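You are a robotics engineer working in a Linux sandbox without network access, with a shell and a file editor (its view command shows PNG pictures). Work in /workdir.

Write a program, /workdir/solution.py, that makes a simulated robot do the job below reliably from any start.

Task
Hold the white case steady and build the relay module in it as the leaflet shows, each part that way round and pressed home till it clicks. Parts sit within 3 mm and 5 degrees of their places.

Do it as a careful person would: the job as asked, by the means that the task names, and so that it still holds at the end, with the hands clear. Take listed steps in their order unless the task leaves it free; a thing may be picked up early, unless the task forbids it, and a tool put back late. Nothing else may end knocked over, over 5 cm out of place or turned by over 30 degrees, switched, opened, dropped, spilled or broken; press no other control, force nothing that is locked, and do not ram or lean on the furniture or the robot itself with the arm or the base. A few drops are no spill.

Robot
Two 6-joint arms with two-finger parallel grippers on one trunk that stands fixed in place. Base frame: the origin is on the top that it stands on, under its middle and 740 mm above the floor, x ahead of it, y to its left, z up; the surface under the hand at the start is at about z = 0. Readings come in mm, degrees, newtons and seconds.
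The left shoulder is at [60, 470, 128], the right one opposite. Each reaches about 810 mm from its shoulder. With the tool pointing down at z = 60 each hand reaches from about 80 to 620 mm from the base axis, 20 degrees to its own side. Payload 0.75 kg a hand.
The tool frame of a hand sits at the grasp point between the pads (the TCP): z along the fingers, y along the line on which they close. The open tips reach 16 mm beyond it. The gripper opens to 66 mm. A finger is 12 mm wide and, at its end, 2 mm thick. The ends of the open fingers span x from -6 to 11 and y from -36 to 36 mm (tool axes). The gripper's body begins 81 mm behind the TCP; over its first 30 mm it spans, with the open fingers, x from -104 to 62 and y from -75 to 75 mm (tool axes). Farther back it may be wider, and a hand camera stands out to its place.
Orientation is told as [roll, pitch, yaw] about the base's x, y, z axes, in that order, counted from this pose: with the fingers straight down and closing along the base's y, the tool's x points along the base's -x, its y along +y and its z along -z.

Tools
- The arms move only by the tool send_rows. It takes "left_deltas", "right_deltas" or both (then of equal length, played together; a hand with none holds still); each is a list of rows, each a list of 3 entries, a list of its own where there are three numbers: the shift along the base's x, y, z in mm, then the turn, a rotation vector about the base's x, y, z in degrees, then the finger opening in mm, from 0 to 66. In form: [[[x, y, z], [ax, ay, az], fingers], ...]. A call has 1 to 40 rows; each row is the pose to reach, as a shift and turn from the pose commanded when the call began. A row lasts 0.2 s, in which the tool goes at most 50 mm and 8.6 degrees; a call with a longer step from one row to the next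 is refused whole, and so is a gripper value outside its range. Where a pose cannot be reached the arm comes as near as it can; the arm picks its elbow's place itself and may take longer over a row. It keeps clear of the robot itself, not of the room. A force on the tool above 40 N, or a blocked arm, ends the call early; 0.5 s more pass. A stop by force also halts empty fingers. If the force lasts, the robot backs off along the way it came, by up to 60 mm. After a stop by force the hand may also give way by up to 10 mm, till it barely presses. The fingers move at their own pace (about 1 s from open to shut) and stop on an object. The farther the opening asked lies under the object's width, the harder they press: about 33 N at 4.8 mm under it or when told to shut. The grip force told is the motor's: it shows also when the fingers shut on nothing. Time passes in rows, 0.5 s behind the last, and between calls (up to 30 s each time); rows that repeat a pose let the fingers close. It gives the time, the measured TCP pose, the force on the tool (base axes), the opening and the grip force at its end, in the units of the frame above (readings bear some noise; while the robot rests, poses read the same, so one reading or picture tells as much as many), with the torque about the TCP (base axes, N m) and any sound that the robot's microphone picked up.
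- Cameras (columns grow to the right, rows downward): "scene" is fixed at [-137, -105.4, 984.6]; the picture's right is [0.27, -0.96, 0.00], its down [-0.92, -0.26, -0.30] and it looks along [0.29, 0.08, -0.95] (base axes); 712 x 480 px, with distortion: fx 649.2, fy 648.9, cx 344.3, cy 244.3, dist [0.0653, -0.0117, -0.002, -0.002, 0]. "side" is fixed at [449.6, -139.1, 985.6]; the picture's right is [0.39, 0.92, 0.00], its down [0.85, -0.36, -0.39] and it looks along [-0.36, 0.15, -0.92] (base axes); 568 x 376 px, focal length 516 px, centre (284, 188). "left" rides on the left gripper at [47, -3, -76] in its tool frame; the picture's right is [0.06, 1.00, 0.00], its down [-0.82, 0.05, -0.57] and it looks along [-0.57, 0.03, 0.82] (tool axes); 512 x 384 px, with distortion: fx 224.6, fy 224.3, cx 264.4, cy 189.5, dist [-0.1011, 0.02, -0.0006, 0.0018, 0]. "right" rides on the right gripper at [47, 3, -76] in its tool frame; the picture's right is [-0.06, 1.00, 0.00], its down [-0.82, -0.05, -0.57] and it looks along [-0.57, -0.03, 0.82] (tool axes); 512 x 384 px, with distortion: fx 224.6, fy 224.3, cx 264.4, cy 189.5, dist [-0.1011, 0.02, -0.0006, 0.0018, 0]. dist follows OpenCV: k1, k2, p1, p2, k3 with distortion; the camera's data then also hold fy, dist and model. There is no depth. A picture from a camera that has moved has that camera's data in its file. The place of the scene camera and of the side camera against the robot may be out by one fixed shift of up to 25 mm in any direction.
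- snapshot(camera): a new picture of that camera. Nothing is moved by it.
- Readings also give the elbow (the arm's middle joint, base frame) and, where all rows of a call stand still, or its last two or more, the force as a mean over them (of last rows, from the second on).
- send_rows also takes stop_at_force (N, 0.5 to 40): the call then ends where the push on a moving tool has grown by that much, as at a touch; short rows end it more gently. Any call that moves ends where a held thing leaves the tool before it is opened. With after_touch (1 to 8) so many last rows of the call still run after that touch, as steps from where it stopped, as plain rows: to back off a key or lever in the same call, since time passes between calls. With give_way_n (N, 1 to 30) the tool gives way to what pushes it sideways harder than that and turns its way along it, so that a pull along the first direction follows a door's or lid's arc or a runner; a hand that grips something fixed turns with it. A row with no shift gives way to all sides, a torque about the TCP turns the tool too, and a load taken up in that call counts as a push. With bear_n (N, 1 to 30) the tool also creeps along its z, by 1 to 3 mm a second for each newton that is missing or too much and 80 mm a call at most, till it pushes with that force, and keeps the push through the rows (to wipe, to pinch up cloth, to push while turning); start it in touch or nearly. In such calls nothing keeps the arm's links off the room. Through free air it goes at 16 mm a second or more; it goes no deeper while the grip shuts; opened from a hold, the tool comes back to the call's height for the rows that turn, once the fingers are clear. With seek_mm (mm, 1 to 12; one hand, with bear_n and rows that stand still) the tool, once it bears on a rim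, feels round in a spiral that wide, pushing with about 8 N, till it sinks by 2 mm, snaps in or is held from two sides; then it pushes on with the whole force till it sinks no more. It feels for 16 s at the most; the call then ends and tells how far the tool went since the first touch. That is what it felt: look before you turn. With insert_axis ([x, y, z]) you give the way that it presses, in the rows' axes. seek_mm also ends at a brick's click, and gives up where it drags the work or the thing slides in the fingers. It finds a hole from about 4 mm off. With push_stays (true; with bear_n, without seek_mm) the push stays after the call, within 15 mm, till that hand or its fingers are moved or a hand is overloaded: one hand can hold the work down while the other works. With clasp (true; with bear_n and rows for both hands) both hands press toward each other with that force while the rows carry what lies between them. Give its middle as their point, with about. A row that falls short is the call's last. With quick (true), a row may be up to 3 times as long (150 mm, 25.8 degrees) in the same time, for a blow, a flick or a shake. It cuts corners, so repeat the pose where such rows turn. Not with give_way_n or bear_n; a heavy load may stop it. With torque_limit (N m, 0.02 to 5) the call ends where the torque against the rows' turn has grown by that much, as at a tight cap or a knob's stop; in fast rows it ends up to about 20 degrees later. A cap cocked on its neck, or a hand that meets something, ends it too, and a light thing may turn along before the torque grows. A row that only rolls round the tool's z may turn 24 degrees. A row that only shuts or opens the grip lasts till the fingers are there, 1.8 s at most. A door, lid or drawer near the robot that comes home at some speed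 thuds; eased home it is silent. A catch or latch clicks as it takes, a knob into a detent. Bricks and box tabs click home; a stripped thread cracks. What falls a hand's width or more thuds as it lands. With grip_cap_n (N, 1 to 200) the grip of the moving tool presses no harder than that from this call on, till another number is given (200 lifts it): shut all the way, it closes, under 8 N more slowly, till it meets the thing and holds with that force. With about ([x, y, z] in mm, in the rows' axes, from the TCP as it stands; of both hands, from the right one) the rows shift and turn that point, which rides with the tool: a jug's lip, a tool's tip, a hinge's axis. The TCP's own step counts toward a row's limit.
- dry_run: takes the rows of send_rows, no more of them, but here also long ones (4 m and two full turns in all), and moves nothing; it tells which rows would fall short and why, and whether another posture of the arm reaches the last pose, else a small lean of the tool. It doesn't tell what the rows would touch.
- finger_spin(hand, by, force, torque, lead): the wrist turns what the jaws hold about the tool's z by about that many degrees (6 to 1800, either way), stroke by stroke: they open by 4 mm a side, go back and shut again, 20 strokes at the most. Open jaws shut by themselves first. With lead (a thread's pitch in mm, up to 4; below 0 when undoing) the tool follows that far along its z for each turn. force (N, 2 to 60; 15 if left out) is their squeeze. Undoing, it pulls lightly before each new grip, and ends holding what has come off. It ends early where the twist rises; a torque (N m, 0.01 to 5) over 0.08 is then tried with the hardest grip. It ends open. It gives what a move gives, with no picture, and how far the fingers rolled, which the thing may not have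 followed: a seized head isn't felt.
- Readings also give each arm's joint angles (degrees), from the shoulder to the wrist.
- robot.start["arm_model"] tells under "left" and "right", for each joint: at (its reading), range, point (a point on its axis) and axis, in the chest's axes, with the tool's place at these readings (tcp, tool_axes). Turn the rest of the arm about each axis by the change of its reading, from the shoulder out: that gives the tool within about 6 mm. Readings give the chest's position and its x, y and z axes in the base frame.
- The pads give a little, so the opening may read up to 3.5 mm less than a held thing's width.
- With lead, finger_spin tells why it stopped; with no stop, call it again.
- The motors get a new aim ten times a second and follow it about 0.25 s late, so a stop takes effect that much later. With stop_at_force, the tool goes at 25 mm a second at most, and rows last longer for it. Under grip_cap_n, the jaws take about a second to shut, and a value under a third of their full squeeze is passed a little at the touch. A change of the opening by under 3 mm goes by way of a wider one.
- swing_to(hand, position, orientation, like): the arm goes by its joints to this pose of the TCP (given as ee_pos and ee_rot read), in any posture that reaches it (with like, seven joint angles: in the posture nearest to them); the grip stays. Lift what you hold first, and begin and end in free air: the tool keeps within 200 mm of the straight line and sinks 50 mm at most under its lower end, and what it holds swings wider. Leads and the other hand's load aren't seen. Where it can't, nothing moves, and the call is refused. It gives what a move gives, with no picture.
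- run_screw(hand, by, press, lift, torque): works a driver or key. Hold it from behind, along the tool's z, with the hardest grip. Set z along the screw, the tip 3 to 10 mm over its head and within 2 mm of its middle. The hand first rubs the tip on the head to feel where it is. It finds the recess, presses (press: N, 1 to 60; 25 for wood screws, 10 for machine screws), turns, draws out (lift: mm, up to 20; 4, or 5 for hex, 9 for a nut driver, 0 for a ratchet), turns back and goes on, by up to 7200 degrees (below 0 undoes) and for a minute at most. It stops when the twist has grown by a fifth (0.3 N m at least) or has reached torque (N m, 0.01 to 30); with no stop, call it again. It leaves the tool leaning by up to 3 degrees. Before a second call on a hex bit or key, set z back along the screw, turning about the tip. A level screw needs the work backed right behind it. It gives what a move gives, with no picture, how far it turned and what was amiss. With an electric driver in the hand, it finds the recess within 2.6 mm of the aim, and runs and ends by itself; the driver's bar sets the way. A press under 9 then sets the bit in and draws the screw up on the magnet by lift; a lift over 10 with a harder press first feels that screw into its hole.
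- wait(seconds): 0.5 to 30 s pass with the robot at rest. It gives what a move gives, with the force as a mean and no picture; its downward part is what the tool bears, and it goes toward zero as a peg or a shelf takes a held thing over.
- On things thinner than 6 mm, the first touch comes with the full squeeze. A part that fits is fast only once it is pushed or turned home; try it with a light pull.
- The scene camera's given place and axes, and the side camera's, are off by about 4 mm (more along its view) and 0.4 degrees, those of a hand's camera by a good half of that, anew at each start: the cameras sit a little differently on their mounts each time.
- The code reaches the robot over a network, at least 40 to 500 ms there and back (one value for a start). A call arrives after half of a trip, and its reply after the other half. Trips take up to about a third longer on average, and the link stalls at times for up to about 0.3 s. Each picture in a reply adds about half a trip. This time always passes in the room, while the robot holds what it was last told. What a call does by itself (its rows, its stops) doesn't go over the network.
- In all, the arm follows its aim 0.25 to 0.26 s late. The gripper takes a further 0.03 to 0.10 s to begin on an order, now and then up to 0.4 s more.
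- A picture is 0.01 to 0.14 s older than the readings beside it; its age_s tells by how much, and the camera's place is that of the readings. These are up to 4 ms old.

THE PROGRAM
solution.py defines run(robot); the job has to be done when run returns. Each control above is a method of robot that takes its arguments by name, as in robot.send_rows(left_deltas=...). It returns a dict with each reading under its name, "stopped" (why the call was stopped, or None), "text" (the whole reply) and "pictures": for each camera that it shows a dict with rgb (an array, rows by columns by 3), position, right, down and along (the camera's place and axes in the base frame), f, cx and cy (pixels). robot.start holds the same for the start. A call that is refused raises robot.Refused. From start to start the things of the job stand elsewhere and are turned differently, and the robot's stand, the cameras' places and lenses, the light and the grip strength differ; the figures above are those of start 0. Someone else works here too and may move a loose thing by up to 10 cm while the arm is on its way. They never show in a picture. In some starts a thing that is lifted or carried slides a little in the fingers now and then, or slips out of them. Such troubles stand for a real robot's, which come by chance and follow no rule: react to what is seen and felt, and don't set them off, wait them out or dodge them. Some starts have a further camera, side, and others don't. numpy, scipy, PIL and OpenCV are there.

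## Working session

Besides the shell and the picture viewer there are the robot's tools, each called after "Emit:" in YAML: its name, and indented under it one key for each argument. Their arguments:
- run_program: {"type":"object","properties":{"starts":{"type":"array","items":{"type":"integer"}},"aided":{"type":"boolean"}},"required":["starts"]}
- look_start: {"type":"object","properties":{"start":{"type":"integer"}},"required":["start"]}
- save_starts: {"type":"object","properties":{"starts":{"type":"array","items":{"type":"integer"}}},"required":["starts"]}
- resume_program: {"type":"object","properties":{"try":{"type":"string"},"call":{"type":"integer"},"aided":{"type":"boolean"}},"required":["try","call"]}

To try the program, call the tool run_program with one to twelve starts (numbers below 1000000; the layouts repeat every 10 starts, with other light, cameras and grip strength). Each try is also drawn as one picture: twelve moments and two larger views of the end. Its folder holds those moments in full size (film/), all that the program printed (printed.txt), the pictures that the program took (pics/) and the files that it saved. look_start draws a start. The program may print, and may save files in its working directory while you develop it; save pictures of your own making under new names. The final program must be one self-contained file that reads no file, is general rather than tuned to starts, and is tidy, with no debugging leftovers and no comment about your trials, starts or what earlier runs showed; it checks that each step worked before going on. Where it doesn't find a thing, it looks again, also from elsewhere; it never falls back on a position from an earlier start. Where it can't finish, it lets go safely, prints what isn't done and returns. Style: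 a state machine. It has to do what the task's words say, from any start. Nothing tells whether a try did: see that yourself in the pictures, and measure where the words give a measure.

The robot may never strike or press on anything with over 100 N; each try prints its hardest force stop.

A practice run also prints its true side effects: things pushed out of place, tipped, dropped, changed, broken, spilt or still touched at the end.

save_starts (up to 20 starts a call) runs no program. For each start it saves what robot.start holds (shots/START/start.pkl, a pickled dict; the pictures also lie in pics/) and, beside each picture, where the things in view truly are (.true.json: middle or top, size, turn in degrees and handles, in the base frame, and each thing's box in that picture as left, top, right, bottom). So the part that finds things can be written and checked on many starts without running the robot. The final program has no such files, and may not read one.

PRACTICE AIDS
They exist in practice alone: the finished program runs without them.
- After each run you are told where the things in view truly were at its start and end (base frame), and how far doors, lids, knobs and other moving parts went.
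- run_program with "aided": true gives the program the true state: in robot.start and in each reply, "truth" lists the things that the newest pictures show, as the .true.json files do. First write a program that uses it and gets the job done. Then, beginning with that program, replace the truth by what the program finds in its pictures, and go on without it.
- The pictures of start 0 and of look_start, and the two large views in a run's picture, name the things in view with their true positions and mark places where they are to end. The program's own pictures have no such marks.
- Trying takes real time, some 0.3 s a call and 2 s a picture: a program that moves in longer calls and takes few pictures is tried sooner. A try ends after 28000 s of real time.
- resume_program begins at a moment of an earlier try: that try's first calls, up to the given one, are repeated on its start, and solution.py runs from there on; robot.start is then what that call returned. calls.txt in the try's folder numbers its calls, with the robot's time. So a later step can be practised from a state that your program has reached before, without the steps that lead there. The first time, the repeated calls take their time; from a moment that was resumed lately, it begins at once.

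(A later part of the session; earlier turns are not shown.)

```bash
cd /workdir; cat src/j_work.py
```

```text
# ----------------------------------------------------------------------------
# The handwork: taking hold, lining up, pressing home and letting go.
# ----------------------------------------------------------------------------

SEEK_PUSH = 16


def squared(place, planned):
    """A place in the hand, as the pads correct it: centred between them, and flat on both."""
    x, _, z, _, pitch, _ = to_twist(inverse(PAD) @ place @ inverse(planned) @ PAD)
    return PAD @ shift(x, 0, z) @ turn(y=pitch) @ inverse(PAD) @ planned


class Worker(Planner):
    def sight(self, arm, thing, grasp):
        """Looks at a thing that the hand is about to grasp, and makes sure that it still lies there."""
        root, planned = thing.root(), thing.pose()
        self.go(arm, viewpoint(planned @ grasp))
        self.spot(self.look(arm), root)
        if norm(step_between(planned, thing.pose())) > 15:
            raise Moved(root)

    def grasp(self, option):
        """Shuts the fingers on a thing, by sight."""
        arm, thing, grip, grasp = self.arms[option.hand], option.thing, option.grip, option.grasp
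        self.latest = option
        self.sight(arm, thing, grasp)
        height = thing.shape.high[2] - grip.tips_z + 7
        arm.slide(above(thing.pose(arm) @ grasp, height), grip.opening)
        for _ in range(3):
            view, expected = self.look(arm), thing.pose(arm)
            self.track(view, thing.root(), NEAR, CLEAR_FIT)
            if thing.host:
                self.track(view, thing, STEADY)
            arm.settle(above(thing.pose(arm) @ grasp, height), 1.5, tries=2)
            if norm(step_between(expected, thing.pose(arm))[:3]) < 5:
                break
        arm.slide(above(thing.pose(arm) @ grasp, 1.0), speed=8)
        arm.settle(thing.pose(arm) @ grasp, 0.8, tries=3)
        arm.check(arm.grip(0))
        if not grip.is_met_by(arm.gap):
            self.let_go(arm, grip)
            raise Missing(thing)

    def let_go(self, arm, grip):
        arm.relax()
        arm.grip(grip.opening)
        arm.rise(STANDOFF)

    def hold_case(self, hold):
        self.grasp(hold)
        self.hold = hold

    def free_case(self):
        hold, self.hold = self.hold, None
        if hold:
            self.let_go(self.arms[hold.hand], hold.grip)

    def draw(self, hold, place):
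        """Draws a thing that the fingers hold over the table, and lets go of it."""
        arm, thing = self.arms[hold.hand], hold.thing
        grasp = inverse(thing.pose()) @ arm.pose
        goal = place @ grasp
        arm.slide(goal, speed=4, free=False)
        for _ in range(3):
            lag = step_between(arm.pose, goal) * [1, 1, 0, 0, 0, 1]
            arm.aim_at(stepped(arm.aim, 0.7 * lag), speed=3, rest=1, free=False)
        reached = arm.pose @ inverse(grasp)
        thing.put(None, upright(*reached[:2, 3], 0, yaw_of(reached)))
        self.let_go(arm, hold.grip)
        self.spot(self.look(arm), thing)

    def pick(self, take):
        arm, part = self.arms[take.hand], take.thing
        self.grasp(take)
        part.put(arm, squared(inverse(arm.pose) @ part.pose(arm), inverse(take.grasp)))
        arm.slide(above(arm.pose, 12), speed=5)
        self.leave(arm, STANDOFF - 12)
        self.watch(self.look(arm), part, JUST_TAKEN)

    def lay(self, part, host, place):
        """Sets a held part down, on the table or on another thing."""
        arm = part.host

        def goal(height):
            return above((host.pose(arm) if host else np.eye(4)) @ place @ inverse(part.place), height)

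        self.go(arm, goal(STANDOFF))
        view = self.look(arm)
        self.watch(view, part)
        if host:
            self.spot(view, host.root())
        arm.slide(goal(7))
        arm.settle(goal(6), 1.5, tries=2)
        arm.slide(goal(-2), speed=3, free=False)
        part.put(host, place)
        part.floor = 0.0
        self.let_go(arm, GRIPS[part.kind])

    def aligned(self, step, part, gap):
        """The tool's pose with the held part so far short of its home."""
        return above(self.case.pose(part.host), -0.6 * step.is_sideways) @ step.short_of_home(gap) @ inverse(part.place)

    def offset(self, step, part):
        """Where the held part is from its home: along the way in, across it, and turned."""
        error = step_between(step.home, inverse(self.case.pose(part.host)) @ part.pose())
        along = error[:3] @ step.axis
        return -along, error[:3] - along * step.axis, error[3:]

    def push_axis(self, step):
        return self.case.pose(self.arms[step.hand])[:3, :3] @ step.axis

    def preview(self, step, grasp):
        """Sights the case with the empty hand, from where it will hold a part that hides it."""
        arm, before = self.arms[step.hand], step.short_of_home(step.depth + 3) @ grasp
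        self.go(arm, above(self.case.pose() @ before, 40))
        self.spot(self.look(arm), self.case)
        arm.slide(above(self.case.pose(arm) @ before, 12))
        self.track(self.look(arm), self.case, NEAR)

    def keep_in_sight(self, step, part):
        """Follows the held part, and the case as far as the part leaves it in sight."""
        view = self.look(part.host)
        self.watch(view, part)
        if not step.hides_case:
            return self.track(view, self.case, STEADY)
        found = self.measure(view, self.case, STEADY)
        if found.count > 60 and found.support > GOOD_FIT:
            self.note(view, self.case, found, charted=False)

    def line_up(self, step, part):
        arm = part.host
        self.go(arm, above(self.aligned(step, part, step.depth + 8), 35))
        view, held = self.look(arm), part.place
        self.watch(view, part, enough=0.72)
        if norm(step_between(held, part.place)) > 8:
            raise Trouble(f'the {part.name} has slid in the fingers')
        if not step.hides_case:
            self.spot(view, self.case)
        self.close_in(step, part, 10)

    def close_in(self, step, part, speed):
        """Brings a held part to just before the rim of its place, by sight."""
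        arm = part.host
        arm.slide(self.aligned(step, part, step.depth + 8), speed=speed)
        for tolerance in (0.7, 0.7, 0.7, 0.9, 0.9, 1.2, 1.2, 1.6):
            self.keep_in_sight(step, part)
            gap, across, turned = self.offset(step, part)
            if gap < step.depth + 4.5 and norm(across) < tolerance and norm(turned) < 1.5 * tolerance:
                return
            arm.settle(self.aligned(step, part, step.depth + 3), 0.5, self.push_axis(step), tries=3)
        raise Trouble(f'the {part.name} would not line up')

    def press_down(self, step, part, has_clicked):
        """Presses a part that is lined up; where it sits on a rim, the hand feels round for the way in."""
        arm, axis, is_out = part.host, self.push_axis(step), self.offset(step, part)[0] > 3
        with suppress(Blocked):
            if is_out:
                arm.slide(self.aligned(step, part, 1.0), speed=3, free=False)
            for push in DOWN_PUSHES:
                if has_clicked() or (push > DOWN_PUSHES[0] and self.offset(step, part)[0] > step.depth - 2):
                    break
                aim = arm.aim_to_push(self.aligned(step, part, 0), push * axis)
                arm.check(arm.aim_at(aim, speed=4, rest=1, free=False))
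        if is_out and not has_clicked():
            arm.play([arm.aim] * 3, free=False, bear_n=SEEK_PUSH, seek_mm=4, insert_axis=axis.tolist())

    def enter(self, step, part):
        """Sets a plug's nose into its header; where it comes in too high or too low, draws it back and aims again."""
        for again in range(3):
            if again:
                self.close_in(step, part, 4)
            part.host.slide(self.aligned(step, part, 5.0), speed=3, free=False)
            self.keep_in_sight(step, part)
            gap, across, _ = self.offset(step, part)
            if gap < 5.5 or abs(across[2] + 0.4) < 1.6:
                break

    def press_sideways(self, step, part, has_clicked):
        """Pushes a plug in, ever harder, while the other hand pushes back as hard."""
        arm, holder = part.host, self.holder
        if self.offset(step, part)[0] > 6:
            self.enter(step, part)
        stand, first = holder.joints, self.case.pose(arm)
        for push in PLUG_PUSHES:
            gap, across, turned = self.offset(step, part)
            is_off = norm(across) > 4 or norm(turned) > 6 or (gap > 5.5 and abs(across[2] + 0.3) > 2.5)
            if has_clicked() or is_off or norm(step_between(first, self.case.pose(arm))) > 18:
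                break
            force = push * self.push_axis(step)
            self.link.ramp({arm: arm.aim_to_push(self.aligned(step, part, max(gap - 2, 0)), force + 0.7 * DOWN),
                            holder: holder.aim_to_stand(stand, -force, part.pose()[:3, 3])}, rest=2)
            self.keep_in_sight(step, part)
        self.link.ramp({arm: arm.aim_to_stand(arm.joints), holder: holder.aim_to_stand(holder.joints)}, speed=8)
        self.keep_in_sight(step, part)

    def looks_seated(self, arm, step, part):
        """Looks whether a part that was let go sits in its place."""
        view = self.look(arm)
        self.track(view, self.case, NEAR)
        found = self.measure(view, part, CLOSE)
        error = step_between(self.case.pose(arm) @ step.home, found.seen)
        return found.support < GOOD_FIT or (norm(error[:3]) < 3 and norm(error[3:]) < 5)

    def is_near_home(self, step, part, margin):
        if self.case.place is None or part.kind != step.kind:
            return False
        gap, across, _ = self.offset(step, part)
        return -margin < gap < step.depth + margin / 2 and norm(across) < margin

    def draw_out(self, step, part):
        """Draws a part back along its way in; one that sticks fast is left where it is."""
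        arm, axis = part.host, (part.pose() @ inverse(step.home))[:3, :3] @ step.axis
        goal = shift(*axis * (self.offset(step, part)[0] - step.depth - 14)) @ arm.pose
        with suppress(Blocked):
            arm.slide(goal, speed=4, free=False)
            arm.settle(goal, 2.0, tries=3)
        with suppress(Missing):
            self.keep_in_sight(step, part)
        gap = self.offset(step, part)[0]
        if gap < min(step.depth - 2, 5) and self.is_near_home(step, part, 4):
            part.put(self.case, step.short_of_home(max(gap, 0)))

    def retreat(self, arm, step):
        """Takes a hand away from whatever it touches."""
        arm.relax()
        if self.load(arm) and self.is_near_home(step, self.load(arm), 25):
            self.draw_out(step, self.load(arm))
        if not self.load(arm):
            arm.relax()
            arm.grip(min(arm.gap + 14, OPEN))
        self.leave(arm, min(STANDOFF, 130 - arm.pose[2, 3]))
```

```bash
cd /workdir; cat src/k_job.py
```

```text
# ----------------------------------------------------------------------------
# The job, as a state machine.
# ----------------------------------------------------------------------------

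State = Enum('State', 'SURVEY FIND CHOOSE MAKE_ROOM RELAY SET_DOWN HOLD PICK ALIGN PRESS RELEASE RECOVER FINISH '
                      'GIVE_UP END')
TRIES_A_STEP = 10
REPEATS = 10


class Job(Worker):
    """Each state is a method that does its work, checks it, and returns the next state."""

    def __init__(self, robot):
        super().__init__(robot)
        self.state, self.step, self.plan, self.target = State.SURVEY, STEPS[0], Plan(), None
        self.done, self.pops_before = {}, {}
        self.tries = self.misfits = self.slides = self.relays = self.repeats = self.clicks_before = 0
        self.trouble = self.last_place = None

    def run(self):
        while self.state is not State.END:
            try:
                self.state = getattr(self, 'on_' + self.state.name.lower())()
            except Trouble as trouble:
                print(f'{self.state.name}: {trouble}')
                self.tries, self.trouble = self.tries + 1, trouble
                self.spurn(trouble)
                self.state = State.GIVE_UP if self.tries > TRIES_A_STEP + 4 else State.RECOVER
        undone = [step.name for step in STEPS if step.name not in self.done]
        undone += ['a part that came loose again'] * self.is_any_loose()
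        print('Not done: ' + ', '.join(undone) if undone else 'The module is built.')

    @property
    def part(self):
        return self.plan.take.thing

    def spurn(self, trouble):
        """Marks the grasps that have led to a trouble, so that the next plan prefers others."""
        if self.state in (State.ALIGN, State.PRESS) and (isinstance(trouble, Blocked) or self.misfits > 1):
            self.spurned += [self.plan.take.grasp, self.plan.hold.grasp]
        elif self.latest and (isinstance(trouble, Blocked) or self.tries > 1):
            self.spurned += [self.latest.grasp]
        self.latest = None

    def has_clicked(self):
        """Whether the part has clicked; a latch that lets go and takes again also clicks."""
        clicks, pops = self.link.clicks - self.clicks_before, self.link.pops - self.pops_before[self.step.name]
        return clicks > pops or (clicks > 0 and self.offset(self.step, self.part)[0] < 3)

    def is_any_loose(self):
        return self.link.clicks - self.link.pops < len(self.done)

    def next_step(self):
        """The leaflet's next step; but first any part within reach that may have come loose since it was pressed."""
        done, pops = STEPS[:len(self.done)], self.link.pops if self.is_any_loose() else 0
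        within_reach = list(itertools.dropwhile(lambda step: step.kind != 'hood', done)) or done[::-1]
        doubtful = [step for step in within_reach if self.pops_before[step.name] < pops]
        if doubtful and self.repeats < REPEATS and not self.loads():
            return doubtful[0]
        return next(iter(STEPS[len(done):]), None)

    def parts_for(self, step):
        """The parts that would do for a step."""
        part = self.done.get(step.name) or self.load(self.arms[step.hand]) or self.things.get(step.name)
        spare = [plug for plug in self.plugs if plug not in self.done.values()]
        return [part] if part else [plug for plug in spare if plug.host] or spare

    def remedy(self, step, parts, score):
        """A state that would make a tight step roomier, and its target; that is None where nothing would help."""
        room = self.room_for([step])
        if room < ENOUGH / (1 + self.slides) and self.slides < 4:
            alike = [other for other in STEPS if other.kind == step.kind and other.name not in self.done]
            if slide := self.roomier_place(alike or [step]) or self.roomier_place([step]):
                return State.MAKE_ROOM, slide
        if room <= (2 + self.relays) * score or parts[0].host is self.case:
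            return None, None
        relay = self.handier_place(step, parts, score) if self.relays < 4 else None
        score, parts = (relay[0].score, [relay[0].thing]) if relay else (score, parts)
        if step.kind == 'plug' and score < ENOUGH / 2 and self.slides < 6:
            for slide in filter(None, (self.way_clear(plug) for plug in parts if plug.host is None)):
                if slide[1].score > 2 * score:
                    return State.MAKE_ROOM, slide
        return State.RELAY, relay

    def follow_case(self):
        """The case's berth is where it stood at first, or where someone else has put it since."""
        here = self.case.pose().copy()
        if self.berth is None or (self.last_place is not None and norm((here - self.last_place)[:2, 3]) > 25):
            self.berth = here
        self.last_place = here

    def clear_hands(self):
        for arm in sorted(self.arms.values(), key=lambda arm: arm is self.holder):
            if arm is self.holder:
                self.free_case()
            self.rest(arm)

    def on_survey(self):
        for arm in self.arms.values():
            self.rest(arm)
            self.calibrate(arm)
        return State.FIND

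    def on_find(self):
        """Finds whatever has no known place."""
        self.clear_hands()
        views = self.overviews()
        if self.things['leaflet'].place is None and not self.find_leaflet(views):
            self.find_leaflet([self.look(arm) for arm in self.arms.values()])
        for kind in dict.fromkeys(thing.kind for thing in self.lost()):
            self.find([thing for thing in self.lost() if thing.kind == kind], views)
        board, rails = self.things['board'], self.things['rails']
        if rails.place is None:
            rails.put(None, above(board.pose(), -board.floor))
        return State.CHOOSE

    def on_choose(self):
        if self.tries > TRIES_A_STEP:
            return State.FINISH
        if self.lost():
            return State.FIND
        step = self.step = self.next_step()
        if step is None:
            return State.FINISH
        self.follow_case()
        parts = self.parts_for(step)
        self.plan = self.best_plan(step, parts)
        is_badly_held = self.misfits > 2 or self.plan.score < ENOUGH / 3
        if any(is_badly_held or part.host.hand != step.hand for part in self.loads()):
            return State.SET_DOWN
        if self.plan.score < ENOUGH and not isinstance(parts[0].host, Arm):
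            remedy, self.target = self.remedy(step, parts, self.plan.score)
            if self.target:
                return remedy
        if self.plan.take:
            return State.HOLD
        if step.name in self.done:
            self.pops_before[step.name] = self.link.pops
        self.case.astray, parts[0].root().astray = self.tries % 3 == 1, self.tries % 3 == 1 and not self.loads()
        raise Trouble(f'there is no room to put the {step.name} in')

    def on_make_room(self):
        place, hold = self.target
        self.clear_hands()
        self.slides += 1
        self.grasp(hold)
        self.last_place = None
        self.draw(hold, place)
        return State.CHOOSE

    def on_relay(self):
        pick, host, place = self.target
        self.clear_hands()
        self.pick(pick)
        self.relays += 1
        self.lay(pick.thing, host, place)
        return State.CHOOSE

    def on_set_down(self):
        """Lays a part that is badly held on the table, to take it afresh."""
        self.clear_hands()
        for part in self.loads():
            self.lay(part, *self.spare_place(part))
        self.misfits = 0
        return State.CHOOSE

    def on_hold(self):
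        if self.plan.hold is not self.hold:
            self.clear_hands()
            self.hold_case(self.plan.hold)
        return State.PICK

    def on_pick(self):
        step, part = self.step, self.part
        self.clicks_before, self.pops_before[step.name] = self.link.clicks, self.link.pops
        self.repeats += step.name in self.done
        if part.host is self.case:
            self.grasp(self.plan.take)
            part.put(self.arms[step.hand], inverse(self.arms[step.hand].pose) @ part.pose(self.arms[step.hand]))
            return State.PRESS
        if not isinstance(part.host, Arm):
            if step.hides_case:
                self.preview(step, self.plan.take.grasp)
            self.pick(self.plan.take)
        return State.ALIGN

    def on_align(self):
        self.line_up(self.step, self.part)
        return State.PRESS

    def on_press(self):
        step, part = self.step, self.part
        (self.press_sideways if step.is_sideways else self.press_down)(step, part, self.has_clicked)
        if self.has_clicked() or step.name in self.done:
            return State.RELEASE
        if step.is_sideways and self.offset(step, part)[0] < 1.6 and self.is_near_home(step, part, 2.5):
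            self.link.clicks += 1  # a click that falls between two calls is not heard
            return State.RELEASE
        self.misfits += 1
        raise Trouble(f'the {part.name} did not click home')

    def on_release(self):
        step, part, arm, is_new = self.step, self.part, self.part.host, self.step.name not in self.done
        part.put(self.case, step.home)
        self.done[step.name] = part
        self.tries = self.misfits = self.slides = self.relays = 0
        self.spurned = []
        self.let_go(arm, GRIPS[step.kind])
        if not self.looks_seated(arm, step, part) and is_new:
            print(f'the {part.name} does not seem to sit right')
            self.pops_before[step.name] = -1
        return State.CHOOSE

    def on_recover(self):
        """Takes stock after a trouble: what is still held, and what has to be looked for."""
        self.link.call('wait', seconds=1)
        for arm in self.arms.values():
            part = self.load(arm)
            if part and arm.gap < GRIPS[part.kind].width / 2:
                if self.is_near_home(self.step, part, 3):
                    part.put(self.case, self.step.short_of_home(self.offset(self.step, part)[0]))
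                else:
                    part.fall()
            elif part and self.done.get(self.step.name) is part:
                return State.RELEASE
        for arm in self.arms.values():
            if arm is not self.holder:
                self.retreat(arm, self.step)
        if self.hold and (self.times_spurned(self.hold.grasp) or not self.hold.grip.is_met_by(self.holder.gap)):
            self.clear_hands()
        if isinstance(self.trouble, Missing):
            thing = self.trouble.thing
            (thing.root() if self.tries % 2 or thing.host is self.case else thing).astray = True
        return State.CHOOSE

    def on_finish(self):
        if self.loads():
            return State.SET_DOWN
        self.clear_hands()
        if self.berth is None or self.case in self.lost() or not self.is_astray(self.case.pose()) or self.slides > 5:
            return State.END
        self.target = self.way_back()
        return State.MAKE_ROOM if self.target else State.END

    def on_give_up(self):
        """Lowers what a hand still holds until it touches, and takes both hands clear, as far as they will go."""
        for arm in self.arms.values():
            with suppress(Trouble):
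                if self.load(arm):
                    arm.aim_at(above(arm.aim, -arm.pose[2, 3]), stop_at_force=10, free=False)
                    self.load(arm).fall()
            with suppress(Trouble):
                arm.grip(min(arm.gap + 14, OPEN))
                self.leave(arm, STANDOFF)
                self.rest(arm)
        return State.END


def run(robot):
    Job(robot).run()
```

```bash
cd /workdir; cat src/h_job.py src/g_world.py
```

```text
# ----------------------------------------------------------------------------
# The bench: what is where, how the arms get about, and how things are found.
# ----------------------------------------------------------------------------

OTHER = {'left': 'right', 'right': 'left'}
REST_POSES = {'left': pointing((285, 300, 215), -45), 'right': pointing((230, -290, 230), 45)}
LOOKOUT = shift(45, 0, -150)
SCAN = [np.array([x, y], float) for x in (190, 60, -60, 300) for y in (0, -150, 170, -300, 310)]
TABLE = (150, 0), (260, 420)
# How far off a guess may be: in mm and degrees, and in pixels.
WIDE = ([4, 4, 6, 2.5, 2.5, 2], 22)
NEAR = ([3, 3, 3, 1.5, 1.5, 1.5], 14)
STEADY = ([1.5, 1.5, 1.5, 0.2, 0.2, 0.5], 9)
CLOSE = ([1.2, 1.2, 1.2, 0.7, 0.7, 0.7], 7)
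JUST_TAKEN = ([0.6, 0.3, 0.8, 0.3, 0.6, 0.3], 6)
HELD_STILL = ([0.15, 0.1, 0.15, 0.1, 0.2, 0.1], 4)
HELD_LOOSE = ([3, 0.2, 5, 0.3, 6, 0.3], 22)
ALL_YAWS = np.arange(0, 360, 12.0)
LOOKALIKES = {'plug': (90, 180, 270), 'orange': (), 'blue': (), 'converter': (), 'fuse': ()}
GOOD_FIT, CLEAR_FIT, GOOD_FIND = 0.5, 0.62, 0.42
SURE_FIND = {'plug': 0.58, 'hood': 0.62, 'tray': 0.5}


class Missing(Trouble):
    """A thing is not where it should be."""

    def __init__(self, thing):
        super().__init__(f'the {thing.name} is not where it was')
        self.thing = thing


class Moved(Trouble):
    """A thing was found near where it should be."""

    def __init__(self, thing):
        super().__init__(f'the {thing.name} has moved')
        self.thing = thing


class Bench:
    def __init__(self, robot):
        self.link = Link(robot)
        self.arms = self.link.arms
        self.chart = Chart(self.arms)
        self.things = {kind: Thing(kind, kind) for kind in ('tray', 'case', 'board', 'hood', 'leaflet', 'rails')}
        self.case, self.tray = self.things['case'], self.things['tray']
        for name, (x, y) in TRAY_PLACES.items():
            self.things[name] = Thing(name, name.split()[0], shift(x, y, 5), self.tray)
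        self.plugs = [Thing(f'plug {k + 1}', 'plug') for k in range(4)]
        self.things.update({plug.name: plug for plug in self.plugs})
        self.hold = self.berth = None

    @property
    def holder(self):
        return self.hold and self.arms[self.hold.hand]

    def lost(self):
        return [thing for thing in self.things.values()
                if (thing.place is None or thing.astray) and thing.kind not in ('leaflet', 'rails')]

    def known(self):
        return [thing for thing in self.things.values() if thing.root().place is not None]

    def load(self, arm):
        return next((thing for thing in self.things.values() if thing.host is arm), None)

    def loads(self):
        return [thing for thing in self.things.values() if isinstance(thing.host, Arm)]

    def group(self, thing):
        """The shapes of a thing and of all that sits in it, with their places in its frame."""
        parts = [part for part in self.things.values() if part.host is thing]
        return [(thing.shape, np.eye(4))] + [(part.shape, part.place) for part in parts]

    # -- getting about ---------------------------------------------------------

    def load_balls(self, arm):
        return self.load(arm).balls() if self.load(arm) else NO_BALLS

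    def boxes(self, without=()):
        return [box for thing in self.known() if thing not in without and not isinstance(thing.host, Arm)
                for box in thing.boxes()]

    def room(self, arm, opening=None):
        other = self.arms[OTHER[arm.hand]]
        others = arm_balls(other.hand, other.joints, np.r_[hand_balls(other.gap), self.load_balls(other)])
        return Room(arm.hand, hand_balls(max(arm.gap, opening or 0)), self.boxes(), others + [0, 0, 0, ARM_GAP],
                    self.load_balls(arm))

    def try_to_go(self, arm, pose):
        """Takes the hand to a pose in free air, if there is a free way; an empty hand opens."""
        goal, opening = reachable(arm.hand, pose), None if self.load(arm) else OPEN
        path = None if goal is None else self.room(arm, opening).route(arm.joints, goal)
        if path is not None:
            arm.travel(path, opening)
        return path is not None

    def go(self, arm, pose):
        if not self.try_to_go(arm, pose):
            raise Blocked(f'no free way for the {arm.hand} arm')

    def rest(self, arm):
        if norm(step_between(arm.pose, REST_POSES[arm.hand])) > 30:
            self.go(arm, REST_POSES[arm.hand])

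    def leave(self, arm, height):
        """Takes the hand up; where something is in the way there, to wherever it has more room."""
        room = self.room(arm)
        upward = postures_for(arm.hand, [above(arm.pose, rise) for rise in np.arange(6, height, 6)], arm.joints)
        gaps = room.clearance([arm.joints, *upward])
        if gaps.min() > min(gaps[0], 12) - 2:
            arm.rise(height)
        elif len(path := room.way_out(arm.joints)) > 1:
            arm.follow(spaced(path), speed=10)

    def lookout(self, arm, point, spin):
        """A roomy pose, with the wrist spun by about so much, from which the hand's camera sees a point on the table."""
        room, best = self.room(arm, None if self.load(arm) else OPEN), (-np.inf, None)
        for yaw, pitch in itertools.product(range(-180, 180, 20), (10, -10, -25)):
            pose = pointing((*point, 10), yaw, pitch) @ LOOKOUT
            joints = reachable(arm.hand, pose)
            if joints is not None and joints[4] > 20:
                gap = room.clearance(joints)[0]
                score = min(gap, 50) - 0.15 * abs(abs(joints[5]) - spin) - 0.03 * norm(joints - arm.joints) + 0.3 * pitch
                best = max(best, (score if gap > 20 else -np.inf, pose), key=lambda pair: pair[0])
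        return best[1]

    # -- looking ---------------------------------------------------------------

    def snapshot(self, camera):
        return View(self.link.call('snapshot', camera=camera)['pictures'][camera])

    def overviews(self):
        """A new view from each fixed camera."""
        views = {camera: self.snapshot(camera) for camera in self.link.fixed_cameras}
        for camera, view in views.items():
            view.eye = Eye(self.chart, camera, view.given)
        return list(views.values())

    def look(self, arm):
        view = self.snapshot(arm.hand)
        view.eye = Eye(self.chart, arm.hand, view.given, arm)
        view.fingers = [(shape, inverse(arm.mount)) for shape in finger_shapes(arm.gap)]
        return view

    def calibrate(self, arm):
        """Finds how the hand's camera sits against the open fingers."""
        view = self.snapshot(arm.hand)
        arm.given_mount = inverse(arm.read_pose) @ view.given
        tips, roots = finger_shapes(arm.gap)
        guess = inverse(arm.given_mount)
        found = fit(view, [(tips, np.eye(4))], guess, [2, 2, 3, 0.25, 0.25, 0.25], [(roots, guess)],
                    pivot=arm.given_mount, reach=14)
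        arm.mount = inverse(found.pose) if found.support > 0.7 else arm.given_mount
        return found.support > 0.7

    def measure(self, view, thing, level, guess=None):
        """Fits a thing near where it is expected."""
        camera, arm, (doubt, reach) = inverse(view.pose), view.eye.arm, level
        others = [(other.shape, camera @ other.pose(arm)) for other in self.known()
                  if thing not in (other, other.host) and other.shape and other.kind != 'leaflet']
        guess = camera @ (thing.pose(arm) if guess is None else guess)
        pivot = inverse(thing.place) @ PAD if isinstance(thing.host, Arm) else None
        found = fit(view, self.group(thing), guess, doubt, others, pivot, camera[:3, 2], reach, level is HELD_LOOSE)
        if reach > 10 and pivot is None:
            found = fit(view, self.group(thing), found.pose, CLOSE[0], others, up=camera[:3, 2], reach=CLOSE[1])
        found.seen = view.pose @ found.pose
        return found

    def colours(self, view):
        if view.colours is None:
            loads = [(load.shape, inverse(view.pose) @ load.pose()) for load in self.loads()]
            balls = [arm_balls(arm.hand, arm.joints, hand_balls(arm.gap))
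                     for arm in self.arms.values() if arm is not view.eye.arm]
            view.colours = Colours(view, loads, np.concatenate([POST_BALLS, *balls]))
        return view.colours

    def rate(self, view, thing, guess):
        """Fits a thing near a guess, and tells how well edges and colours bear that out."""
        found = self.measure(view, thing, WIDE, guess)
        pattern = pattern_of(self.group(thing), inverse(found.pose)[:3, 3], -thing.floor, 400)
        (match,), (found.in_sight,) = self.colours(view).scores(pattern, found.pose)
        found.quality = min(found.support, 1.2) * match
        return found

    def rate_all_ways(self, view, thing, guess):
        """The best fit among the ways round in which a thing looks much alike."""
        best = self.rate(view, thing, guess)
        for _ in range(2 if best.quality > 0.2 else 0):
            level = upright(*best.seen[:2, 3], guess[2, 3], yaw_of(best.seen)) if thing.kind == 'plug' else best.seen
            rivals = [self.rate(view, thing, level @ turn(z=angle)) for angle in LOOKALIKES.get(thing.kind, (180,))]
            best, second = sorted([best, *rivals, Fit(None)], key=lambda one: -one.quality)[:2]
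            best.lead = best.quality - second.quality
            if not any(best is rival for rival in rivals):
                break
        return best

    def is_taken(self, thing, pose):
        """Whether another thing is known to lie there."""
        centre = np.r_[apply(pose, [*thing.shape.middle[:2], 6]), 0.0]
        boxes = [box for other in self.known() if other.root() is not thing and other.kind != 'rails'
                 and not isinstance(other.host, Arm) for box in other.boxes()]
        return box_gaps(centre[None], boxes)[0] < 6

    def search(self, view, thing, middle, reach, yaws=ALL_YAWS, count=3):
        """The likeliest places of a thing that lies on the table, the best first."""
        guesses = candidates(self.colours(view), self.group(thing), shift(z=thing.floor), middle, reach, yaws, count)
        guesses = [(score, pose) for score, pose in guesses if not self.is_taken(thing, pose)]
        rate = self.rate_all_ways if yaws is ALL_YAWS else self.rate
        found = [rate(view, thing, pose) for score, pose in guesses if score > max(0.5, guesses[0][0] - 0.25)]
        return sorted(found, key=lambda one: -one.quality)

    def note(self, view, thing, found, charted=True):
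        """Takes a fit for true."""
        arm = view.eye.arm
        if isinstance(thing.host, Arm):
            thing.place = arm.mount @ found.pose
        elif thing.host:
            thing.place = inverse(thing.host.pose(arm)) @ view.pose @ found.pose
        else:
            sighting = Sighting(view, found.pose)
            if charted:
                self.chart.add(thing, sighting)
            if arm:
                thing.seen[arm] = sighting

    def search_near(self, view, thing):
        pose = thing.pose()
        yaws = ALL_YAWS if thing.kind == 'plug' else yaw_of(pose) + np.arange(-24, 25, 8)
        return self.search(view, thing, pose[:2, 3], 40, yaws, 2)

    def track(self, view, thing, level, enough=GOOD_FIT):
        """Follows a thing that should be very near where it was last seen; farther off, where it fits badly there."""
        found = [self.measure(view, thing, level)]
        if found[0].support < enough:
            found += [self.measure(view, thing, WIDE)]
        if found[-1].support < enough and not thing.host:
            found += [one for one in self.search_near(view, thing) if one.quality > GOOD_FIND]
        best = max(found, key=lambda one: one.support)
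        if best.support < GOOD_FIT:
            raise Missing(thing)
        self.note(view, thing, best, charted=False)

    def watch(self, view, part, level=HELD_STILL, enough=0.55):
        """Follows a held part, which can only slide and tip between the pads."""
        found, slid = self.measure(view, part, level), False
        if found.support < enough:
            loose = self.measure(view, part, HELD_LOOSE)
            slid = loose.support > max(found.support + 0.18, GOOD_FIT)
            found = loose if slid else found
        if slid or level is not HELD_STILL:
            self.note(view, part, found)
        return found

    def spot(self, view, thing):
        """Finds a thing again that should lie about where it was."""
        found = [(self.rate_all_ways if thing.kind == 'plug' else self.rate)(view, thing, thing.pose())]
        if found[0].quality < CLEAR_FIT:
            found += self.search_near(view, thing)
        best = max(found, key=lambda one: one.quality)
        if best.quality < (0.6 if best.support > 0.65 else 1) * GOOD_FIND:
            raise Missing(thing)
        self.note(view, thing, best)

    def look_at(self, point, spin):
        """A view of a point from the nearer free hand that can get there."""
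        nearer_first = sorted(self.arms.values(), key=lambda arm: norm(shoulder(arm.hand)[:2] - point))
        for arm in sorted(nearer_first, key=lambda arm: bool(self.load(arm))):
            pose = self.lookout(arm, point, spin)
            if pose is not None and self.try_to_go(arm, pose):
                return self.look(arm)
        return None

    def look_round(self, things, point):
        """Looks round a point for things of one kind, and again from another side at a find that is in doubt."""
        things, kind = list(things), things[0].kind
        for spin in (0, 90):
            view, doubtful = self.look_at(point, spin), []
            for found in self.search(view, things[0], point, 130, count=5 + len(things)) if view else []:
                if things and found.quality > 0.35 and not self.is_taken(things[0], found.seen):
                    is_clear = found.in_sight > 0.55 and (found.lead > 0.08 or kind == 'plug')
                    if is_clear and found.quality > SURE_FIND.get(kind, GOOD_FIND):
                        self.note(view, things.pop(0), found)
                    else:
                        doubtful.append(found)
            if not things or not doubtful:
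                return
            point = doubtful[0].seen[:2, 3]

    def find(self, things, views):
        """Finds things of one kind by a hand's camera: where the fixed cameras suggest, else all over the table."""
        points = [(0.5, thing.pose()[:2, 3]) for thing in things if thing.place is not None]
        for thing in things:
            thing.put(None, None)
        hints = [(found, view) for view in views
                 for found in self.search(view, things[0], *TABLE, count=3 + len(things))]
        points += [(found.quality, found.seen[:2, 3]) for found, _ in hints] + [(0.25, spot) for spot in SCAN]
        tried = []
        for point in [point for quality, point in sorted(points, key=lambda pair: -pair[0]) if quality >= 0.25]:
            left = [thing for thing in things if thing.place is None]
            covered = tried + [thing.place[:2, 3] for thing in things if thing not in left]
            if left and all(norm(point - other) > 35 for other in covered):
                tried.append(point)
                self.look_round(left, point)
        for thing, view in itertools.product(things, views):
            if thing.place is None:
                raise Trouble(f'the {thing.name} is nowhere to be seen')
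            for found in [found for found, source in hints if source is view]:
                error = step_between(thing.pose(), view.pose @ found.pose)
                is_same = norm(error[:2]) < 20 + norm(thing.shape.high) / 2 and norm(error[3:]) < 15
                if is_same and found.quality > GOOD_FIND:
                    self.chart.confirm(thing, Sighting(view, found.pose))
                    break

    def find_leaflet(self, views):
        leaflet = self.things['leaflet']
        found = [(found, view) for view in views
                 for found in self.search(view, leaflet, (450, 0), (170, 220), np.arange(-132, -47, 6.0))]
        best, view = max(found, key=lambda pair: pair[0].quality, default=(None, None))
        if best and best.quality > GOOD_FIND:
            self.note(view, leaflet, best)
        return leaflet.place is not None
# ----------------------------------------------------------------------------
# The chart: things stand upright on the table and stay put, so their sightings
# tell both where they are and how far the joints and the fixed cameras are off.
# ----------------------------------------------------------------------------

JOINT_DOUBT = [1.5, 1.0, 1.0, 1.5, 2.2, 2.5]
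CAMERA_DOUBT = [4, 4, 4, 0.4, 0.4, 0.4]
SOURCES = ('left', 'right', 'scene', 'side')
DOUBTS = np.r_[JOINT_DOUBT, JOINT_DOUBT, CAMERA_DOUBT, CAMERA_DOUBT, 14, 14, 14]


class Sighting:
    """The pose of a thing in one view."""

    def __init__(self, view, in_camera):
        self.eye, self.in_camera = view.eye, in_camera
        self.rates = np.stack([step_between(self.pose(), self.eye.pose(0.1 * nudge) @ in_camera) / 0.1
                               for nudge in np.eye(len(self.eye.unknowns))], axis=1)

    def pose(self):
        return self.eye.pose() @ self.in_camera


class Eye:
    """Where a camera was when it took a picture, by the chart as it stands."""

    def __init__(self, chart, source, given, arm=None):
        self.chart, self.source, self.given, self.arm = chart, source, given, arm
        self.reading = arm.reading if arm else None
        first = 6 * SOURCES.index(source)
        self.unknowns = list(range(first, first + 6)) + ([] if arm else [24, 25, 26])

    def pose(self, nudge=0.0):
        errors = self.chart.errors[self.unknowns] + nudge
        if self.arm:
            return tcp_at(self.source, self.reading + errors) @ self.arm.mount
        return shift(*errors[6:]) @ self.given @ from_twist(errors[:6])


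@dataclass
class Site:
    """One stay of a thing on the table."""
    pose: np.ndarray
    size: float
    sightings: list


class Chart:
    def __init__(self, arms):
        self.arms, self.errors, self.sites = arms, np.zeros(len(DOUBTS)), []

    def confirm(self, thing, sighting):
        """Takes in a sighting that agrees with a thing's site, instead of older ones from much the same posture."""
        eye, site, cost = sighting.eye, thing.site, self.improve()
        errors, poses, older = self.errors.copy(), [other.pose.copy() for other in self.sites], site.sightings
        site.sightings = [sighting] + older
        self.improve()
        agrees = self.improve() < cost + 30
        if agrees:
            site.sightings = [sighting] + [old for old in older if old.eye.source != eye.source
                                           or (eye.arm and np.abs(old.eye.reading - eye.reading).max() > 15)]
        else:
            self.errors, site.sightings = errors, older
            for other, pose in zip(self.sites, poses):
                other.pose[:] = pose
        self.improve()
        return agrees

    def add(self, thing, sighting):
        """Takes in any sighting; where it does not agree, the thing gets a new site."""
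        if thing.site is None or not self.confirm(thing, sighting):
            pose = sighting.pose()
            thing.put(None, upright(*pose[:2, 3], thing.floor, yaw_of(pose)))
            thing.site = Site(thing.place, norm(thing.shape.high - thing.shape.low), [sighting])
            self.sites.append(thing.site)
            self.improve()

    def equations(self, site, sighting):
        """A sighting's misfit, and its change with the errors and with the site, all in units of doubt."""
        eye, seen = sighting.eye, sighting.pose()
        ray = seen[:3, 3] - eye.pose()[:3, 3]
        smallness = norm(ray) / site.size
        along = np.outer(unit(ray), unit(ray))
        weight = np.diag([0, 0, 0, 1 / (0.8 + smallness), 1 / (0.8 + smallness), 1 / (0.8 + 0.2 * smallness)])
        weight[:3, :3] = (np.eye(3) - along) / 2.5 + along / (2.5 + 0.005 * smallness * norm(ray))
        return weight @ step_between(site.pose, seen), weight @ sighting.rates, -weight[:, [0, 1, 5]]

    def improve(self):
        """One step of least squares; gives the misfit that is left."""
        count = len(DOUBTS) + 3 * len(self.sites)
        rows, sides = [np.eye(len(DOUBTS), count) / DOUBTS[:, None]], [-self.errors / DOUBTS]
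        for k, site in enumerate(self.sites):
            for sighting in site.sightings:
                misfit, by_errors, by_site = self.equations(site, sighting)
                rows.append(np.zeros((6, count)))
                rows[-1][:, sighting.eye.unknowns] = by_errors
                rows[-1][:, len(DOUBTS) + 3 * k:len(DOUBTS) + 3 * k + 3] = by_site
                sides.append(-misfit)
        rows, sides = np.concatenate(rows), np.concatenate(sides)
        change = np.linalg.lstsq(rows, sides, rcond=None)[0]
        self.errors += change[:len(DOUBTS)]
        for site, (x, y, yaw) in zip(self.sites, change[len(DOUBTS):].reshape(-1, 3)):
            site.pose[:] = stepped(site.pose, np.array([x, y, 0, 0, 0, yaw]))
        for k, hand in enumerate(HANDS):
            self.arms[hand].offsets = self.errors[6 * k:6 * k + 6].copy()
        return norm(rows @ change - sides) ** 2
```

```bash
cd /workdir; grep -n -v '^   see\|^   rate\|^  offset' runs/047_start87/trace.txt | sed -n '/front right plug/,$p' | cut -c1-330 | head -70
```

```text
575:CK 491 (491) RELAY front right plug 1007s
580:  ! 498 ["left hand out of reach, approached as far as the arm can: row 5 (row 5: the arm would meet the robot's body; short by 5.0 mm and 0.0 degrees)"]
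581:RELAY: the left arm was held up: out of reach
582:CK 498 (498) RECOVER front right plug 1027s
583:CK 506 (506) CHOOSE front right plug 1031s
584:  ! 507 ['every row is in reach']
585:  ! 508 ['every row is in reach']
586:  ! 509 ['every row is in reach']
587:  ! 510 ['every row is in reach']
588:  ! 511 ['every row is in reach']
589:  ! 512 ['every row is in reach']
590:  ! 513 ['every row is in reach']
591:  ! 514 ['every row is in reach']
592:  ! 515 ['every row is in reach']
593:  ! 516 ['every row is in reach']
594:  ! 517 ['every row is in reach']
595:  ! 518 ['every row is in reach']
596:  ! 519 ["left hand would fall short: row 1 (row 1: the arm would meet the robot's body; short by 15.0 mm and 0.0 degrees; no clear posture reaches the last pose from here; it does with the tool turned by [-11.0, 9.0, 3.0] degrees about the base axes)"]
597:  ! 520 ['right hand would fall short: row 1 (row 1: the arm would meet the other arm; short by 117.0 mm and 14.0 degrees; no clear posture reaches the last pose from here)']
598:  ! 521 ['left hand would fall short: row 1 (row 1: joint 6 at its end (1 is at the shoulder); short by 44.0 mm and 89.0 degrees; no clear posture reaches the last pose from here; it does with the tool turned by [-2.0, 15.0, -1.0] degrees about the base axes)']
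599:  ! 522 ['right hand would fall short: row 1 (row 1: the arm would meet the other arm; short by 188.0 mm and 70.0 degrees; no clear posture reaches the last pose from here; it does with the tool turned by [17.0, 24.0, -5.0] degrees about the base axes)']
600:  ! 523 ['right hand would fall short: row 1 (row 1: the arm would meet the other arm; short by 77.0 mm and 36.0 degrees; no clear posture reaches the last pose from here; it does with the tool turned by [14.0, -4.0, -3.0] degrees about the base axes)']
601:  ! 524 ['right hand would fall short: row 1 (row 1: the arm would meet the other arm; short by 77.0 mm and 36.0 degrees; no clear posture reaches the last pose from here; it does with the tool turned by [24.0, 14.0, -11.0] degrees about the base axes)']
602:  ! 525 ['right hand would fall short: row 1 (row 1: the arm would meet the other arm; short by 64.0 mm and 31.0 degrees; no clear posture reaches the last pose from here; it does with the tool turned by [3.0, 14.0, -5.0] degrees about the base axes)']
603:  ! 526 ['right hand would fall short: row 1 (row 1: the arm would meet the other arm; short by 166.0 mm and 25.0 degrees; no clear posture reaches the last pose from here)']
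604:  ! 527 ['right hand would fall short: row 1 (row 1: the arm would meet the other arm; short by 89.0 mm and 32.0 degrees; no clear posture reaches the last pose from here)']
605:  ! 528 ['right hand would fall short: row 1 (row 1: the arm would meet the other arm; short by 70.0 mm and 26.0 degrees; no clear posture reaches the last pose from here; it does with the tool turned by [-4.0, 25.0, 17.0] degrees about the base axes)']
606:CK 528 (528) MAKE_ROOM front right plug 1038s
611:  ! 533 ["right hand out of reach, approached as far as the arm can: row 4 (row 4: the arm would meet the robot's body; short by 12.0 mm and 0.0 degrees)"]
612:MAKE_ROOM: the right arm was held up: out of reach
613:CK 533 (533) RECOVER front right plug 1046s
614:CK 538 (538) CHOOSE front right plug 1049s
615:  ! 539 ['every row is in reach']
616:  ! 540 ['every row is in reach']
617:  ! 541 ['every row is in reach']
618:  ! 542 ['every row is in reach']
619:  ! 543 ['every row is in reach']
620:  ! 544 ['every row is in reach']
621:  ! 545 ['every row is in reach']
622:  ! 546 ['every row is in reach']
623:  ! 547 ['every row is in reach']
624:  ! 548 ['every row is in reach']
625:  ! 549 ['every row is in reach']
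626:  ! 550 ['every row is in reach']
627:  ! 551 ['left hand would fall short: row 1 (row 1: the arm would meet the other arm; short by 60.0 mm and 8.0 degrees; no clear posture reaches the last pose from here; it does with the tool turned by [-4.0, 30.0, -1.0] degrees about the base axes)']
628:  ! 552 ["right hand would fall short: row 1 (row 1: the arm would meet the robot's body; short by 46.0 mm and 42.0 degrees; no clear posture reaches the last pose from here; it does with the tool turned by [-4.0, 30.0, 1.0] degrees about the base axes)"]
629:  ! 553 ["right hand would fall short: row 1 (row 1: the arm would meet the robot's body; short by 12.0 mm and 10.0 degrees; no clear posture reaches the last pose from here; it does with the tool turned by [28.0, 5.0, -8.0] degrees about the base axes)"]
630:  ! 554 ['left hand would fall short: row 1 (row 1: the arm would meet the other arm; short by 52.0 mm and 15.0 degrees; no clear posture reaches the last pose from here)']
631:  ! 555 ['every row is in reach']
632:  ! 556 ['every row is in reach']
633:  ! 557 ["right hand would fall short: row 1 (row 1: the arm would meet the robot's body; short by 38.0 mm and 62.0 degrees; no clear posture reaches the last pose from here)"]
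634:  ! 558 ["right hand would fall short: row 1 (row 1: the arm would meet the robot's body; short by 36.0 mm and 60.0 degrees; no clear posture reaches the last pose from here; it does with the tool turned by [-4.0, 26.0, 13.0] degrees about the base axes)"]
635:  ! 559 ["right hand would fall short: row 1 (row 1: the arm would meet the robot's body; short by 47.0 mm and 1.0 degrees; no clear posture reaches the last pose from here)"]
636:  ! 560 ["right hand would fall short: row 1 (row 1: the arm would meet the robot's body; short by 45.0 mm and 1.0 degrees; no clear posture reaches the last pose from here; it does with the tool turned by [-4.0, 27.0, 13.0] degrees about the base axes)"]
637:  ! 561 ["right hand would fall short: row 1 (row 1: the arm would meet the robot's body; short by 37.0 mm and 60.0 degrees; no clear posture reaches the last pose from here; it does with the tool turned by [-2.0, 12.0, 8.0] degrees about the base axes)"]
638:  ! 562 ["right hand would fall short: row 1 (row 1: the arm would meet the robot's body; short by 35.0 mm and 58.0 degrees; another posture of the arm reaches the last pose)"]
639:CK 562 (562) RELAY front right plug 1056s
644:  ! 567 ["left hand out of reach, approached as far as the arm can: row 5 (row 5: the arm would meet the robot's body; short by 5.0 mm and 0.0 degrees)"]
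645:RELAY: the left arm was held up: out of reach
646:CK 567 (567) RECOVER front right plug 1062s
647:CK 572 (572) CHOOSE front right plug 1065s
648:  ! 573 ['every row is in reach']
649:  ! 574 ['every row is in reach']
650:  ! 575 ['every row is in reach']
651:  ! 576 ['every row is in reach']
652:  ! 577 ['every row is in reach']
653:  ! 578 ['every row is in reach']
654:  ! 579 ['every row is in reach']
655:  ! 580 ['every row is in reach']
656:  ! 581 ['every row is in reach']
```

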